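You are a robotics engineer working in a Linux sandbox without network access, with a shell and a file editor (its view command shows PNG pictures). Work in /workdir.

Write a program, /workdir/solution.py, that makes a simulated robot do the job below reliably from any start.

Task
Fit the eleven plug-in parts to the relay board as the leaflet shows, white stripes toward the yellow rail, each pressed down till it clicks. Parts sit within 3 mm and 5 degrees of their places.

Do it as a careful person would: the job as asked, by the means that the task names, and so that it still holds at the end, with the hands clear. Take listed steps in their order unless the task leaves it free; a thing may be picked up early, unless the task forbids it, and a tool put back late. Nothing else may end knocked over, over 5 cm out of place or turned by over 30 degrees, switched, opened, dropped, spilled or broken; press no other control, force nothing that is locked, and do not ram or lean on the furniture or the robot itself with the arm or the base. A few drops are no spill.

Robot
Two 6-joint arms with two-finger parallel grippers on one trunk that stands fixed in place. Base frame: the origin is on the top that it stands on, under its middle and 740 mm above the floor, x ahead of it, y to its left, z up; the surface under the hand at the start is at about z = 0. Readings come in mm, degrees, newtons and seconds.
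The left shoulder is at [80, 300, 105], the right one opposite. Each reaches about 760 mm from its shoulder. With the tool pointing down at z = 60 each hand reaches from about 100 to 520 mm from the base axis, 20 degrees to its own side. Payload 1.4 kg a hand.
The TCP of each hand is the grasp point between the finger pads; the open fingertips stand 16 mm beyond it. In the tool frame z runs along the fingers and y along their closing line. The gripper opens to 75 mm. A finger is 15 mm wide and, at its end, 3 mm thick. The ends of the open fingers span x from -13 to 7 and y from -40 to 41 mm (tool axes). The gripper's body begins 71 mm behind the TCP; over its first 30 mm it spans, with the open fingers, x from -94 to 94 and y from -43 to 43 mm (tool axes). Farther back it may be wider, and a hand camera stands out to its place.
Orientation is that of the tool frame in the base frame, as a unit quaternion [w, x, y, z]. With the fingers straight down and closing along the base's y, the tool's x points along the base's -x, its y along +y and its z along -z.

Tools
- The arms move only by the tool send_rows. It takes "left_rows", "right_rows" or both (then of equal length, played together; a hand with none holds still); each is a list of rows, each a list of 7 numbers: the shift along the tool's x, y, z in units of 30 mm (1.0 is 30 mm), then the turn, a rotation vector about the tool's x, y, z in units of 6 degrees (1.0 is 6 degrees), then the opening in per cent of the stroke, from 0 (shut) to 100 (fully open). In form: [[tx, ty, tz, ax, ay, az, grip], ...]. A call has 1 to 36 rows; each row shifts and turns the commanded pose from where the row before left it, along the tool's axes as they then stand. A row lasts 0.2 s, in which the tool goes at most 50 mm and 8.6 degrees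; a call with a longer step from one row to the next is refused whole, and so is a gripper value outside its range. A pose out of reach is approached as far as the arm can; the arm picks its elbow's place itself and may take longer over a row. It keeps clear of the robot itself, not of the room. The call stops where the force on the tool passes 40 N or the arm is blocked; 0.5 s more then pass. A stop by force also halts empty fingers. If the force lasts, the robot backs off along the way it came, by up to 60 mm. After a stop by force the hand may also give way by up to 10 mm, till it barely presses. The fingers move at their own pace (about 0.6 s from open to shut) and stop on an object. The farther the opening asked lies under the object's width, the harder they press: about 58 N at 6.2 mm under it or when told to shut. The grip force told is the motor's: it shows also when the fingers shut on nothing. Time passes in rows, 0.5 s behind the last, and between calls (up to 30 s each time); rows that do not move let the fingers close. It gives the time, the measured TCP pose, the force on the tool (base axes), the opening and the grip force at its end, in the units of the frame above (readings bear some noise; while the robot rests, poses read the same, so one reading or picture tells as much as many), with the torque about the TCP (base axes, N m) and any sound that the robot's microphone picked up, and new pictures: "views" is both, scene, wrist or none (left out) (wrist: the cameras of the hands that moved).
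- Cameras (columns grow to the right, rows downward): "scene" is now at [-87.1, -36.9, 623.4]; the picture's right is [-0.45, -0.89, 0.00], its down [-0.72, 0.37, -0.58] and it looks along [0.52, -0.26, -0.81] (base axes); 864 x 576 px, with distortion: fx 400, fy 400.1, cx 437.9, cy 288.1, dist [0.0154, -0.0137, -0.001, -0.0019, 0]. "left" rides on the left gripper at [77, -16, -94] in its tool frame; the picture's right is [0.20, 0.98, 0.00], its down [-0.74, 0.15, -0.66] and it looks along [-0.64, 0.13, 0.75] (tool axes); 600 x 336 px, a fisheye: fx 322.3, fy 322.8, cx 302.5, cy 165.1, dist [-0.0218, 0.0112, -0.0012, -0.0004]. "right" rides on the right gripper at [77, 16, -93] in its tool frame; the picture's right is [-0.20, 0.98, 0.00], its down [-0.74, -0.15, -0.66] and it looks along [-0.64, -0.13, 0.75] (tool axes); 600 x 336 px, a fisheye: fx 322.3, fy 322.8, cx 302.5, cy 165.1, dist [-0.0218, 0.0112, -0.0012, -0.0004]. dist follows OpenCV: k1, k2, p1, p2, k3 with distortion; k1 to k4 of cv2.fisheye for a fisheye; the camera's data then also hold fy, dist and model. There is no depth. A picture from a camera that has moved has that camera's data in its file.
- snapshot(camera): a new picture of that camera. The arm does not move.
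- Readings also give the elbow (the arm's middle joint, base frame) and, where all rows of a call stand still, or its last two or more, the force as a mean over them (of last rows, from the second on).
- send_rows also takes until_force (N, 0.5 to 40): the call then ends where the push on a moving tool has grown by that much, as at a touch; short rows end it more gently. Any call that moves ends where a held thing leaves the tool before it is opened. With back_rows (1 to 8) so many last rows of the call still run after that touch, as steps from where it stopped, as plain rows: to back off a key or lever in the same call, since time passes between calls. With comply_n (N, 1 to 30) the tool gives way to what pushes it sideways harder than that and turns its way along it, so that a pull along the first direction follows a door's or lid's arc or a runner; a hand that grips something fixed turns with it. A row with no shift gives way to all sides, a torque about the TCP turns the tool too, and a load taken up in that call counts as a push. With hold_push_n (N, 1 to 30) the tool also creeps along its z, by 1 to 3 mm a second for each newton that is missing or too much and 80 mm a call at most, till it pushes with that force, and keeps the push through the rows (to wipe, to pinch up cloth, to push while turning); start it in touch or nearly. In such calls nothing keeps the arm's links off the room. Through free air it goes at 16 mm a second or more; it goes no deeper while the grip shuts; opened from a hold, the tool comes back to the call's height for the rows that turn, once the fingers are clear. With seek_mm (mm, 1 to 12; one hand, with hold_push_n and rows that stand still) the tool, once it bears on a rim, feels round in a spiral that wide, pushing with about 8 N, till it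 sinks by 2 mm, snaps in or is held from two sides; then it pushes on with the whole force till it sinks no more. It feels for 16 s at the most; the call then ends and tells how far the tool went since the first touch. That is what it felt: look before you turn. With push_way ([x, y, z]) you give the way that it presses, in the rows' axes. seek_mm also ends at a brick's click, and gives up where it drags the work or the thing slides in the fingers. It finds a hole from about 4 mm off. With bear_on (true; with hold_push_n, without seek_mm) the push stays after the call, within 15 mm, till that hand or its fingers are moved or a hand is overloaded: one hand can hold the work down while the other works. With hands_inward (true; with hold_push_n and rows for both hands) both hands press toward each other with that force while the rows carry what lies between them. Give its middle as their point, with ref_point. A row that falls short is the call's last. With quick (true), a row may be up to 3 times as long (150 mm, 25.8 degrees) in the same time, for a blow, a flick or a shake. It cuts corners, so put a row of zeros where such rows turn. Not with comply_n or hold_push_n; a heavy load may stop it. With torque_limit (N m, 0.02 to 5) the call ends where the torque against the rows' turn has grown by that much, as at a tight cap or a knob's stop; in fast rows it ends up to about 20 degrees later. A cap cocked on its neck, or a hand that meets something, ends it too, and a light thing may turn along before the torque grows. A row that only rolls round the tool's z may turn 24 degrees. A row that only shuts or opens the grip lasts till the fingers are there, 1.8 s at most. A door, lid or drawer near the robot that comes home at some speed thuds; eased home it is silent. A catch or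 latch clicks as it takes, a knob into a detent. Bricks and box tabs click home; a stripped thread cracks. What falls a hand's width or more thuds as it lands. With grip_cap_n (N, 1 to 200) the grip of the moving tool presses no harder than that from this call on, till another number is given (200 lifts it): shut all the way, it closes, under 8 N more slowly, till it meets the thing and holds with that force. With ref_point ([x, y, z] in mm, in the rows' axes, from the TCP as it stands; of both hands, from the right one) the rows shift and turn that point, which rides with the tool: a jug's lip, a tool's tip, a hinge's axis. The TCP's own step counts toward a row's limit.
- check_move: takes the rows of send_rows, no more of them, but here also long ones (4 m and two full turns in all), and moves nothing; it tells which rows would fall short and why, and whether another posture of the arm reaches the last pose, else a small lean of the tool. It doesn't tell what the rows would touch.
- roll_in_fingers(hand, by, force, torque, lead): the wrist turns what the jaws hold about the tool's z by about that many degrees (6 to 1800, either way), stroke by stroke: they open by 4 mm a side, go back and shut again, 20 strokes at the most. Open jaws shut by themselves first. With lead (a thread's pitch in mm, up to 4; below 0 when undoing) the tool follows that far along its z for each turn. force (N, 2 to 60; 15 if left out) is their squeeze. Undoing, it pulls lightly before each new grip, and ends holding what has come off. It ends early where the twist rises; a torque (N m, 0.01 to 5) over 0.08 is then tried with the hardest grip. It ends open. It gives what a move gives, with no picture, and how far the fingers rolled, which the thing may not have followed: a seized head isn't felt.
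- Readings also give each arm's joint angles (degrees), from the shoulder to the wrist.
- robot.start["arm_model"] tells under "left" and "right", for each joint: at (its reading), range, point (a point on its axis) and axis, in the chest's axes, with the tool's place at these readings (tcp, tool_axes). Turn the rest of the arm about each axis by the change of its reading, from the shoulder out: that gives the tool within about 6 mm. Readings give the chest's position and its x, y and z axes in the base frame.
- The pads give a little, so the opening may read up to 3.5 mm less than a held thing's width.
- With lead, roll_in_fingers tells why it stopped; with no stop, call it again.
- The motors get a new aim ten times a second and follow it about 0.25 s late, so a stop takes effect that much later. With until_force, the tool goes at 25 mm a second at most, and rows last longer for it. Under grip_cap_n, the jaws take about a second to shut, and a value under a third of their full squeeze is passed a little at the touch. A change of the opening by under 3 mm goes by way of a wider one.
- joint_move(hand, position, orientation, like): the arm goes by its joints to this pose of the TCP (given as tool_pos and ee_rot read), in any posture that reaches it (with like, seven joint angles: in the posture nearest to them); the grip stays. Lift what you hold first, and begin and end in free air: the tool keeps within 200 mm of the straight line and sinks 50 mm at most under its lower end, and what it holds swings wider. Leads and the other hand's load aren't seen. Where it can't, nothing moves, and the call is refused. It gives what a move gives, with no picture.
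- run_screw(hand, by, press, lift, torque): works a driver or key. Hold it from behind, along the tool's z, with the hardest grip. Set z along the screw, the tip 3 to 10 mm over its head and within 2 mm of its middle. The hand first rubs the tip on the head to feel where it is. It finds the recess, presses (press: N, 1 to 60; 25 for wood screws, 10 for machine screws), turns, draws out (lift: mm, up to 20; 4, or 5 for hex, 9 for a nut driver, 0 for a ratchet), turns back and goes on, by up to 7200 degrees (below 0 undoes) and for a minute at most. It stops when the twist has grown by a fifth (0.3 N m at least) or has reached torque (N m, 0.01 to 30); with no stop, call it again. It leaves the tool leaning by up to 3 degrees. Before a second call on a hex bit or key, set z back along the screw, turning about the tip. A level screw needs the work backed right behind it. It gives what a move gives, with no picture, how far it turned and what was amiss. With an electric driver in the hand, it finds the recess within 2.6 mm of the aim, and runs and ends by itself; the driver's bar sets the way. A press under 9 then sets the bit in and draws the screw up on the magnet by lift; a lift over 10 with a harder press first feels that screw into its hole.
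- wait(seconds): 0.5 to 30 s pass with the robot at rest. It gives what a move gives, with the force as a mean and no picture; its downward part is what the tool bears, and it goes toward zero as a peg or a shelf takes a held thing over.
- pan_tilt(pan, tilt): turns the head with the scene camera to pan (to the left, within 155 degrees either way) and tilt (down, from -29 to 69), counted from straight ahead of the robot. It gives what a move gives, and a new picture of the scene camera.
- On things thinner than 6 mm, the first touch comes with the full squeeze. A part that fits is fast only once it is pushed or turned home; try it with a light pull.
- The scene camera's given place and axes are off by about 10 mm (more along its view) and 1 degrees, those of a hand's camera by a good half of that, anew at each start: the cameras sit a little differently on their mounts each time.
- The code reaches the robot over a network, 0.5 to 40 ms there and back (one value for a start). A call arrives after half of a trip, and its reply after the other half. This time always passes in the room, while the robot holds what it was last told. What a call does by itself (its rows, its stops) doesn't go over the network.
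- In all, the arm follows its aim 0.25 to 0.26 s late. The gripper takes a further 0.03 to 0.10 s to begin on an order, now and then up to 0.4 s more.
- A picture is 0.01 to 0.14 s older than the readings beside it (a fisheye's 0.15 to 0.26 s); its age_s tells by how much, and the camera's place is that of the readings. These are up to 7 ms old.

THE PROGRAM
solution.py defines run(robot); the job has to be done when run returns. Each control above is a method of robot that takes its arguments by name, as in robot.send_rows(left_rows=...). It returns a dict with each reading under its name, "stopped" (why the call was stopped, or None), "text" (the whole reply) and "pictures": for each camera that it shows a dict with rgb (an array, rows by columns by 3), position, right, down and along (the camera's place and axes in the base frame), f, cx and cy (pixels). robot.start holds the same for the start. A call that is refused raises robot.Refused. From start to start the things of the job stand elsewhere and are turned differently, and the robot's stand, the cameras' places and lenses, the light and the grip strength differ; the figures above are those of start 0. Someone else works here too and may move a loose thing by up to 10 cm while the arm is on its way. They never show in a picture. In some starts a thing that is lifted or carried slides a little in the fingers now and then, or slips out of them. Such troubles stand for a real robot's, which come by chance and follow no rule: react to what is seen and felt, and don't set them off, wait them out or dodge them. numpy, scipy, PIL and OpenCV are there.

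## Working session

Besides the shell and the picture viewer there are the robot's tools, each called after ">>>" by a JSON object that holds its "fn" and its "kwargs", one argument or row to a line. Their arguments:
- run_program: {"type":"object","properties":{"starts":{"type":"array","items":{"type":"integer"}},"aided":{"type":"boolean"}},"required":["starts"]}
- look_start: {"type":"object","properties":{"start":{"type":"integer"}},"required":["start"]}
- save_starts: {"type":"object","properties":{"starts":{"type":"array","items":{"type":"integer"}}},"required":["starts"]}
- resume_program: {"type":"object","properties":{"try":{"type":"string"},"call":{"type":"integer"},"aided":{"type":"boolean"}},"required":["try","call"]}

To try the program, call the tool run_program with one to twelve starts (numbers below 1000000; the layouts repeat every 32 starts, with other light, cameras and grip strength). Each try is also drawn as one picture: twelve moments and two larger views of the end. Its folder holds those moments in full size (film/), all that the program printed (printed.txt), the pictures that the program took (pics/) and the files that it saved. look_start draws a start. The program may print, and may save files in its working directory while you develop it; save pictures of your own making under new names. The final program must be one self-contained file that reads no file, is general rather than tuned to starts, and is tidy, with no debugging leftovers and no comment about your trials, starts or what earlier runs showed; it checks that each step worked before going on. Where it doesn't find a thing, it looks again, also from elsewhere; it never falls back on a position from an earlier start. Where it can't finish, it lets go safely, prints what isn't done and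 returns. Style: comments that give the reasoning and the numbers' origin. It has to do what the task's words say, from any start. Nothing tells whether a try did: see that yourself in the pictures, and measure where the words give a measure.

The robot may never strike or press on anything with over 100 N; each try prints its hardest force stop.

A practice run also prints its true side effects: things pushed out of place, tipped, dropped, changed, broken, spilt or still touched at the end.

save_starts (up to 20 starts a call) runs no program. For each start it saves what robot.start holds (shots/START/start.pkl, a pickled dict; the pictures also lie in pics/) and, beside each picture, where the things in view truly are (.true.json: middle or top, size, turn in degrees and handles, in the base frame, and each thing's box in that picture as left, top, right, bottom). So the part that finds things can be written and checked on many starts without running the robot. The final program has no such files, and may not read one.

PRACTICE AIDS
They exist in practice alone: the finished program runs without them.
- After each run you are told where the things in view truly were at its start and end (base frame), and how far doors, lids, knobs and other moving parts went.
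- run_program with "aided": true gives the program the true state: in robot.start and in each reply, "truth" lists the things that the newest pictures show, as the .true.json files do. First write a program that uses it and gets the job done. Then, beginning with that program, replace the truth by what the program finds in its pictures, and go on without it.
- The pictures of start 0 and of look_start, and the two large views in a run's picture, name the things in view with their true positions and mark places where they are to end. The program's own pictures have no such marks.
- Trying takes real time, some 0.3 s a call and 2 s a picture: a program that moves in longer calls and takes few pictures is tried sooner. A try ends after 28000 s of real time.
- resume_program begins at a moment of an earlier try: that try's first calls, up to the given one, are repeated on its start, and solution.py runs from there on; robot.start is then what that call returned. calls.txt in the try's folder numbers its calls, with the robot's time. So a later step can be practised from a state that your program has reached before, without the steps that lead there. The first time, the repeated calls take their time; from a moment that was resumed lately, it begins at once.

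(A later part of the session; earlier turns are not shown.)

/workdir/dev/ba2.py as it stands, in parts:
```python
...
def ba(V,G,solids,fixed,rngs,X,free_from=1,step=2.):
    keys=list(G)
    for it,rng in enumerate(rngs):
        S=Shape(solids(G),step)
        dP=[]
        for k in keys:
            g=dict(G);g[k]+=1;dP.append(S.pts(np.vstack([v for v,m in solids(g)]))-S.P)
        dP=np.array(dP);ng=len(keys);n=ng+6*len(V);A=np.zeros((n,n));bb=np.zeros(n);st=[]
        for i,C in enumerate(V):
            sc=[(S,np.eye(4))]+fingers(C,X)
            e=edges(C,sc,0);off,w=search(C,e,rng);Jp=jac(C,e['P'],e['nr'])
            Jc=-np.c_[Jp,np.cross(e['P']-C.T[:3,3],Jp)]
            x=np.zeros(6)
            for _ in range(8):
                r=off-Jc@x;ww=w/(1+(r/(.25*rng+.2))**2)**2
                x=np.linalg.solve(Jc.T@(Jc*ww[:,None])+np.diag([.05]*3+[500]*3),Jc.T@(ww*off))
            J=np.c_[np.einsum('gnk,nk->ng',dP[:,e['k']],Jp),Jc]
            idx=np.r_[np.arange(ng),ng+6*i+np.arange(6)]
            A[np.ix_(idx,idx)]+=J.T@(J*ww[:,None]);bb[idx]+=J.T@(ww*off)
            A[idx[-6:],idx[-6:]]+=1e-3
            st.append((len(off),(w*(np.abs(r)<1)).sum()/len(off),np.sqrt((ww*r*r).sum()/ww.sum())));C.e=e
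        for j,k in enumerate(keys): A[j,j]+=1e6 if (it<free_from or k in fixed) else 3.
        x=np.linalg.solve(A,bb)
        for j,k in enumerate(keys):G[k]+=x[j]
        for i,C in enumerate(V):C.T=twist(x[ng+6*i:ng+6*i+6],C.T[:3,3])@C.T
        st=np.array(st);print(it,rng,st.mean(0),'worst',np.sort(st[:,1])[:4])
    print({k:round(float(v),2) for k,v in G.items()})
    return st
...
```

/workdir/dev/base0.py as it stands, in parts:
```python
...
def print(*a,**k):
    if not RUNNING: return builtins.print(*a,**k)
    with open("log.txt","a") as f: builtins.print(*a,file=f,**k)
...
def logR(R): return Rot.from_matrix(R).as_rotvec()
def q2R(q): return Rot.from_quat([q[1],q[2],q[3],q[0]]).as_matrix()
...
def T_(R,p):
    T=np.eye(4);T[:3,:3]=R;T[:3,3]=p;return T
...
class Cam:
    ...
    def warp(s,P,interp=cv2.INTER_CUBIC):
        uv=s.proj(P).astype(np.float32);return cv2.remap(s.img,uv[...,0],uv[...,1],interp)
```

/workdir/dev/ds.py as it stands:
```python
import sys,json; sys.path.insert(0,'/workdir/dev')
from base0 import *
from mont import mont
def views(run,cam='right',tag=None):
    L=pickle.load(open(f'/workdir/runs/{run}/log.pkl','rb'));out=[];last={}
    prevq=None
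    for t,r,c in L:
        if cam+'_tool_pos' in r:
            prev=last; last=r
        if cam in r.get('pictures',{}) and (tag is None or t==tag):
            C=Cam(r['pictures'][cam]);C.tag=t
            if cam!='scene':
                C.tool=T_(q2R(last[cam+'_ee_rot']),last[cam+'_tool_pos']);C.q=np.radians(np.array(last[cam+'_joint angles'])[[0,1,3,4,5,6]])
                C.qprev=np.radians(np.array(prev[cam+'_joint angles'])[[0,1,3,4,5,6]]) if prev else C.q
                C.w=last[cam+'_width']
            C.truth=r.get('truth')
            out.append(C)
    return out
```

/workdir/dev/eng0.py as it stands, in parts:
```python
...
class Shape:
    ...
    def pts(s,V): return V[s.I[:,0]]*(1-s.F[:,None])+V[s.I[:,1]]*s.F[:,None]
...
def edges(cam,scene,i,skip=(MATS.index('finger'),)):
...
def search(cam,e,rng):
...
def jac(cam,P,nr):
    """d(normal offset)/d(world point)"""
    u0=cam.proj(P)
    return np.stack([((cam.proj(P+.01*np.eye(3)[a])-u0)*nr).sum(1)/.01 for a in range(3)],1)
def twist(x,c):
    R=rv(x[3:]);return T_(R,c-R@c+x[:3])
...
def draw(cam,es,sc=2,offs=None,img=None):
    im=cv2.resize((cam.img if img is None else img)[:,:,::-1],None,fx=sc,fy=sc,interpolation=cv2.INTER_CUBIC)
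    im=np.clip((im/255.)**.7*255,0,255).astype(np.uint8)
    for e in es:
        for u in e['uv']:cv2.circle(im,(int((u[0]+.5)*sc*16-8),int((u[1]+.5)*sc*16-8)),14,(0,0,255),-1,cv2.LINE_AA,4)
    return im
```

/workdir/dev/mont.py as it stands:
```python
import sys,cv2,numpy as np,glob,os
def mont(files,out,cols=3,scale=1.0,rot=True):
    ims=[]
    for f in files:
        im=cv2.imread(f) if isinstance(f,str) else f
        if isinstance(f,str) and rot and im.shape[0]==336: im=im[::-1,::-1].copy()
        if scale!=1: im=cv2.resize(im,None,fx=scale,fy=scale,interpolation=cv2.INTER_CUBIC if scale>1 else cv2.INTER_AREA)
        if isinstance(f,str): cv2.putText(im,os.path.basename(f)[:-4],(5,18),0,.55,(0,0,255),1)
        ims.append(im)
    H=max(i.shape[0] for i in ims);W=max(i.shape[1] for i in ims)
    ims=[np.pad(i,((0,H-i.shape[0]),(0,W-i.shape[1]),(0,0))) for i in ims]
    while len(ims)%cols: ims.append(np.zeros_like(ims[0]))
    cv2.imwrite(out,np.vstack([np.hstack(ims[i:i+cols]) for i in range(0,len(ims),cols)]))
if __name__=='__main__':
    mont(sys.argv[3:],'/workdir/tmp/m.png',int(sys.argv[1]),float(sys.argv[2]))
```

View /workdir/tmp/m.png

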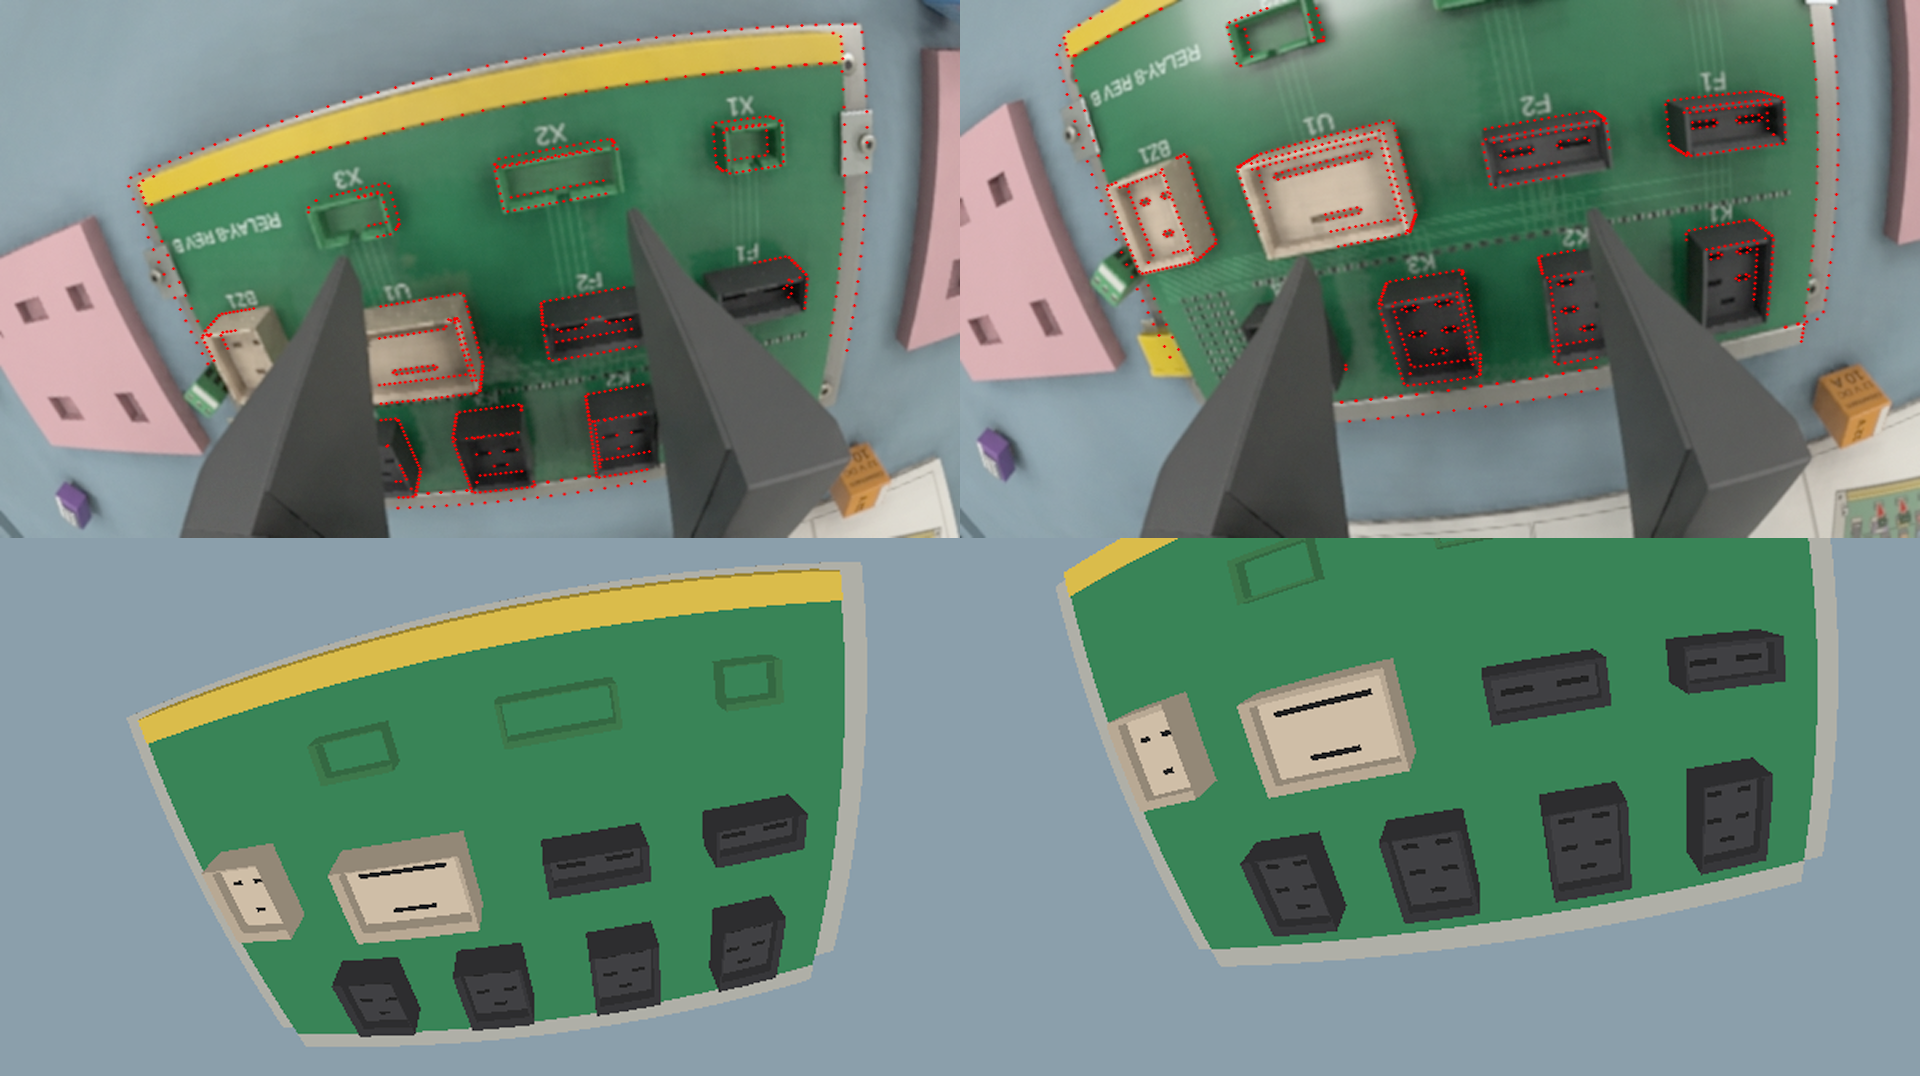

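```bash
cd /workdir
cat > /tmp/a.py <<'E'
import sys; sys.path.insert(0,'/workdir/dev')
from ds import *
for run in ('007_start3','007_start7'):
  for C in views(run)[5:45:4]:
    px=C.img.reshape(-1,3).astype(float)+1
    l=np.log(px);a=np.c_[l[:,0]-l[:,1],l[:,2]-l[:,1]]
    k=px.mean(1)>75
    H,e0,e1=np.histogram2d(a[k,0],a[k,1],bins=60,range=[[-.6,.6]]*2);i,j=np.unravel_index(H.argmax(),H.shape)
    m=k&(np.abs(a[:,0]-e0[i]-.01)<.04)&(np.abs(a[:,1]-e1[j]-.01)<.04)
    print(run,np.median(px[m],0),np.median(a[m],0),'finger',np.median(C.img[250:280,480:500].reshape(-1,3),0),'mean',px.mean())
for s in range(0,32,2):
    d=pickle.load(open(f'shots/{s}/start.pkl','rb'));C=Cam(d['pictures']['scene'])
    x,y=np.meshgrid(np.arange(120,300,5.),np.arange(-250,100,5.));im=C.warp(np.stack([x,y,0*x],-1)).reshape(-1,3)
    print(s,np.median(im,0),d['head pan, tilt'],C.T[:3,3],C.f[0],d['pictures']['right']['f'],d['right_tool_pos'],d['left_tool_pos'])
E
python3 /tmp/a.py
```

```text
007_start3 [144. 154. 152.] [-0.06 -0.01] finger [59. 54. 47.] mean 125.83591765873015
007_start3 [153. 162. 160.] [-0.06 -0.01] finger [75. 68. 62.] mean 129.01107638888888
007_start3 [141. 151. 149.] [-0.06 -0.01] finger [55. 51. 46.] mean 130.51056382275132
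007_start3 [151. 161. 159.] [-0.07 -0.01] finger [54. 51. 47.] mean 129.9396412037037
007_start3 [154. 164. 162.] [-0.06 -0.01] finger [53. 49. 44.] mean 138.80014384920634
007_start3 [142. 152. 150.] [-0.07 -0.01] finger [58. 56. 51.] mean 127.7758845899471
007_start3 [141. 150. 149.] [-0.06 -0.01] finger [60. 55. 50.] mean 123.63901951058202
007_start3 [145. 155. 154.] [-0.07 -0.01] finger [52. 50. 46.] mean 135.09109457671957
007_start3 [150. 160. 158.] [-0.07 -0.01] finger [55. 50. 43.] mean 127.75645667989419
007_start3 [140. 149. 147.] [-0.06 -0.01] finger [69. 63. 58.] mean 119.68693783068782
007_start7 [127. 150. 153.] [-0.17  0.02] finger [44. 46. 43.] mean 95.81664847883597
007_start7 [122. 145. 148.] [-0.17  0.02] finger [42. 45. 44.] mean 82.98479166666667
007_start7 [135. 159. 163.] [-0.16  0.02] finger [44. 43. 40.] mean 113.61683531746031
007_start7 [137. 161. 164.] [-0.16  0.02] finger [48. 50. 47.] mean 124.4948115079365
007_start7 [116. 138. 142.] [-0.17  0.02] finger [37. 39. 36.] mean 88.18187169312169
007_start7 [108. 129. 132.] [-0.17  0.02] finger [41. 43. 41.] mean 92.08587301587302
007_start7 [135. 159. 162.] [-0.16  0.02] finger [48. 46. 43.] mean 106.55053075396826
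007_start7 [137. 161. 165.] [-0.16  0.02] finger [48. 49. 47.] mean 113.43078538359788
007_start7 [110. 132. 135.] [-0.18  0.02] finger [41. 41. 40.] mean 84.38667493386244
007_start7 [108. 130. 133.] [-0.18  0.02] finger [41. 43. 41.] mean 95.50699239417989
0 [123. 143. 148.] [-26.8, 54.2] [-87.1 -36.9 623.4] 400.0 322.3 [189.4, -627.9, 121.4] [397.2, 296.9, 117.3]
2 [103. 137. 147.] [-5.0, 54.4] [-78.8  -7.1 623.1] 357.8 322.3 [394.8, -296.2, 122.9] [398.8, 301.1, 125.8]
4 [ 92.  99. 100.] [-16.9, 58.7] [-87.3 -22.  617.2] 366.0 322.3 [398.5, -296.2, 121.2] [387.2, 220.8, 121.2]
6 [114. 131. 129.] [-4.0, 57.7] [-82.9  -5.4 618.5] 452.2 322.3 [397.2, -296.9, 122.1] [396.7, 296.7, 117.1]
8 [146. 162. 167.] [-23.1, 60.0] [-91.8 -29.1 615.5] 371.5 322.3 [396.4, -296.5, 122.0] [395.6, 297.1, 117.1]
10 [113. 126. 125.] [-24.7, 58.3] [-90.5 -31.9 617.7] 426.4 322.3 [396.1, -296.6, 122.5] [396.9, 296.8, 117.0]
12 [119. 139. 144.] [-19.8, 60.0] [-90.3 -25.2 615.4] 423.4 322.3 [214.3, -513.4, 120.0] [396.6, 296.7, 111.1]
14 [124. 146. 155.] [-20.4, 55.3] [-84.6 -28.  621.9] 382.0 322.3 [188.9, -627.5, 121.5] [396.3, 297.0, 117.1]
16 [115. 139. 147.] [-21.7, 60.8] [-92.2 -27.  614.4] 449.4 322.3 [167.5, -538.8, 122.0] [304.8, 297.2, 125.5]
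18 [112. 124. 126.] [-27.2, 55.8] [-89.1 -36.5 621.1] 368.7 322.3 [395.7, -296.9, 122.3] [398.4, 296.8, 112.0]
20 [102. 117. 122.] [-20.1, 59.3] [-89.5 -25.8 616.4] 383.2 322.3 [396.9, -296.7, 121.6] [398.1, 295.8, 110.3]
22 [111. 132. 149.] [-0.9, 59.7] [-85.4  -1.2 615.9] 372.6 322.3 [194.3, -527.0, 122.5] [387.1, 220.9, 129.6]
24 [111. 128. 132.] [-12.1, 55.7] [-81.8 -16.7 621.3] 396.6 322.3 [398.4, -296.5, 121.8] [304.6, 297.3, 133.3]
26 [ 94. 104. 106.] [-16.3, 55.6] [-83.2 -22.5 621.4] 347.8 322.3 [394.1, -297.1, 126.7] [304.8, 296.9, 132.8]
28 [114. 120. 111.] [1.0, 58.3] [-83.4   1.4 617.8] 408.6 322.3 [397.1, -296.5, 121.9] [295.9, 377.8, 129.2]
30 [122. 137. 140.] [-14.9, 57.3] [-84.5 -20.1 618.8] 358.1 322.3 [396.7, -296.6, 122.1] [396.9, 296.7, 116.9]
```

```bash
cd /workdir; export OMP_NUM_THREADS=1 OPENBLAS_NUM_THREADS=1; cat > dev/ba_fing.py <<'E'
import sys; sys.path.insert(0,'/workdir/dev')
from ds import *
from eng0 import *
G=dict(z0=12,x0=4,t0=2.5,b0=-6,zb=12,z1=-20,x1=6,t1=6.5,b1=-20,i1=0,z2=-58,x2=7,t2=21,b2=-45,i2=1,z3=-70,x3=7,t3=22,b3=-55,i0=0)
def solids(g,sg):
    s0=[[g['x0'],g['i0'],g['z0']],[g['x0'],g['t0'],g['z0']],[g['b0'],g['i0'],g['zb']],[g['b0'],g['t0'],g['zb']]]
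    def sec(k,i):return [[x,y,g['z'+k]] for x in(g['x'+k],g['b'+k]) for y in(g['i'+i],g['t'+k])]
    s1,s2,s3=sec('1','1'),sec('2','2'),sec('3','2')
    return [(np.array(a)*[1,sg,1],'finger') for a in(s0+s1,s1+s2,s2+s3)]
V=[];X0={}
for s in range(32):
    d=pickle.load(open(f'shots/{s}/start.pkl','rb'))
    for h in('left','right'):
        C=Cam(d['pictures'][h]);C.tool=T_(q2R(d[h+'_ee_rot']),d[h+'_tool_pos']);C.w=d[h+'_width'];C.g=(s,h);V.append(C)
for s in(3,7):
    for h in('left','right'):
        for C in views(f'007_start{s}',h,'fing')[1:4]: C.g=(s,h);V.append(C)
for h in('left','right'):
    a=np.array([np.linalg.inv(C.tool)@C.T for C in V if C.g[1]==h]);u,_,v=np.linalg.svd(a.mean(0)[:3,:3]);X0[h]=T_(u@v,a.mean(0)[:3,3]);print(h,X0[h][:3].round(4).tolist(),a[:,:3,3].std(0))
gs=sorted({C.g for C in V});X={g:X0[g[1]].copy() for g in gs};keys=list(G);ng=len(keys)
for it,rng in enumerate((24,20,14,10,6,4,3,3,2,2,2)):
    S={sg:Shape(solids(G,sg)) for sg in(-1,1)};dP={}
    for sg in S:
        dP[sg]=np.array([S[sg].pts(np.vstack([v for v,m in solids({**G,k:G[k]+1},sg)]))-S[sg].P for k in keys])
    n=ng+6*len(gs);A=np.zeros((n,n));bb=np.zeros(n);st=[]
    for C in V:
        C.T=X[C.g];sc=[(S[sg],T_(np.eye(3),[0,sg*C.w/2,0])) for sg in(-1,1)];i=gs.index(C.g);C.e=[];Js=[];os_=[];ws=[]
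        for j,sg in enumerate((-1,1)):
            e=edges(C,sc,j);e={k:v[~e['same']] for k,v in e.items()};off,w=search(C,e,rng);Jp=jac(C,e['P'],e['nr']);C.e.append(e)
            Js.append(np.c_[np.einsum('gnk,nk->ng',dP[sg][:,e['k']],Jp),-np.c_[Jp,np.cross(e['P']-C.T[:3,3],Jp)]]);os_.append(off);ws.append(w)
        J=np.vstack(Js);off=np.concatenate(os_);w=np.concatenate(ws);Jc=J[:,ng:];x=np.zeros(6)
        for _ in range(8):
            r=off-Jc@x;ww=w/(1+(r/(.25*rng+.4))**2)**2
            x=np.linalg.solve(Jc.T@(Jc*ww[:,None])+np.diag([.5]*3+[1e5]*3),Jc.T@(ww*off))
        idx=np.r_[np.arange(ng),ng+6*i+np.arange(6)]
        A[np.ix_(idx,idx)]+=J.T@(J*ww[:,None]);bb[idx]+=J.T@(ww*off);st.append((len(off),(w*(np.abs(r)<1)).sum()/len(off),np.sqrt((ww*r*r).sum()/ww.sum())))
    dev=[]
    for i,g in enumerate(gs):
        d=np.r_[X[g][:3,3]-X0[g[1]][:3,3],logR(X[g][:3,:3]@X0[g[1]][:3,:3].T)];lam=np.array([1/9]*3+[1/.007**2]*3)*(3 if it>3 else 20);idx=ng+6*i+np.arange(6)
        A[idx,idx]+=lam;bb[idx]-=lam*d;dev.append(d)
    for j,k in enumerate(keys):A[j,j]+=1e6 if k in('z3','i0') else 5
    x=np.linalg.solve(A,bb)
    for j,k in enumerate(keys):G[k]+=x[j]
    for i,g in enumerate(gs):X[g]=twist(x[ng+6*i:ng+6*i+6],X[g][:3,3])@X[g]
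    st=np.array(st);dev=np.array(dev)*[1,1,1,57,57,57];print(it,st.mean(0),np.sort(st[:,1])[:4],dev.mean(0),dev.std(0))
print({k:round(float(v),2) for k,v in G.items()})
print('start0 right',dev[gs.index((0,'right'))],dev[gs.index((0,'right'))][:3]@X0['right'][:3,:3])
mont([draw(V[i],V[i].e,1.6) for i in(0,7,66,74)],'tmp/m.png',2)
E
python3 dev/ba_fing.py
```

```text
left [[0.2026, -0.7384, -0.6432, 77.4466], [0.9793, 0.1525, 0.1334, -16.1982], [-0.0004, -0.6569, 0.754, -93.8069]] [0.74 0.87 0.21]
right [[-0.2029, -0.7385, -0.643, 77.4233], [0.9792, -0.153, -0.1332, 16.0898], [-0.0, -0.6567, 0.7542, -93.7353]] [0.8  0.46 0.82]
0 [179.86   0.3    2.3 ] [0.08 0.08 0.09 0.1 ] [0. 0. 0. 0. 0. 0.] [0. 0. 0. 0. 0. 0.]
1 [190.68   0.59   1.11] [0.15 0.2  0.21 0.23] [ 0.62  0.23 -3.79 -0.01 -0.09 -0.02] [3.78 2.83 3.3  0.3  0.17 0.14]
2 [193.04   0.71   0.7 ] [0.21 0.26 0.32 0.33] [ 0.27  0.15 -3.94 -0.01 -0.11 -0.02] [4.08 3.24 4.23 0.31 0.14 0.18]
3 [188.55   0.72   0.56] [0.26 0.33 0.37 0.52] [ 0.11  0.15 -3.94 -0.03 -0.11 -0.02] [4.09 3.26 4.32 0.25 0.13 0.17]
4 [189.99   0.72   0.42] [0.36 0.36 0.43 0.54] [ 0.04  0.17 -3.84 -0.03 -0.11 -0.01] [4.09 3.26 4.39 0.23 0.13 0.16]
5 [191.42   0.73   0.31] [0.37 0.39 0.43 0.55] [ 0.31  0.1  -4.98 -0.04 -0.14 -0.04] [4.18 3.32 4.65 0.33 0.25 0.21]
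6 [193.62   0.73   0.26] [0.37 0.38 0.43 0.53] [ 0.19  0.09 -5.37 -0.04 -0.15 -0.04] [4.19 3.32 4.68 0.34 0.25 0.22]
7 [194.95   0.73   0.25] [0.36 0.37 0.42 0.53] [ 0.08  0.09 -5.58 -0.04 -0.15 -0.04] [4.18 3.3  4.69 0.34 0.25 0.22]
8 [193.75   0.74   0.22] [0.35 0.36 0.41 0.53] [ 0.02  0.09 -5.68 -0.04 -0.15 -0.04] [4.18 3.3  4.69 0.34 0.25 0.22]
9 [193.12   0.74   0.22] [0.36 0.36 0.41 0.54] [-0.03  0.08 -5.7  -0.04 -0.16 -0.04] [4.18 3.3  4.69 0.34 0.24 0.22]
10 [194.57   0.74   0.21] [0.36 0.36 0.41 0.54] [-0.05  0.08 -5.7  -0.04 -0.16 -0.04] [4.17 3.3  4.69 0.34 0.24 0.22]
{'z0': 8.23, 'x0': 5.43, 't0': 2.86, 'b0': -6.64, 'zb': 7.79, 'z1': -18.91, 'x1': 5.73, 't1': 7.53, 'b1': -29.61, 'i1': 0.76, 'z2': -56.47, 'x2': 5.76, 't2': 23.21, 'b2': -63.58, 'i2': 3.23, 'z3': -70.0, 'x3': 4.85, 't3': 24.05, 'b3': -55.32, 'i0': -0.0}
start0 right [ 5.43  0.51 -3.03 -0.15  0.38 -0.04] [-0.6  -2.09 -5.85]
```

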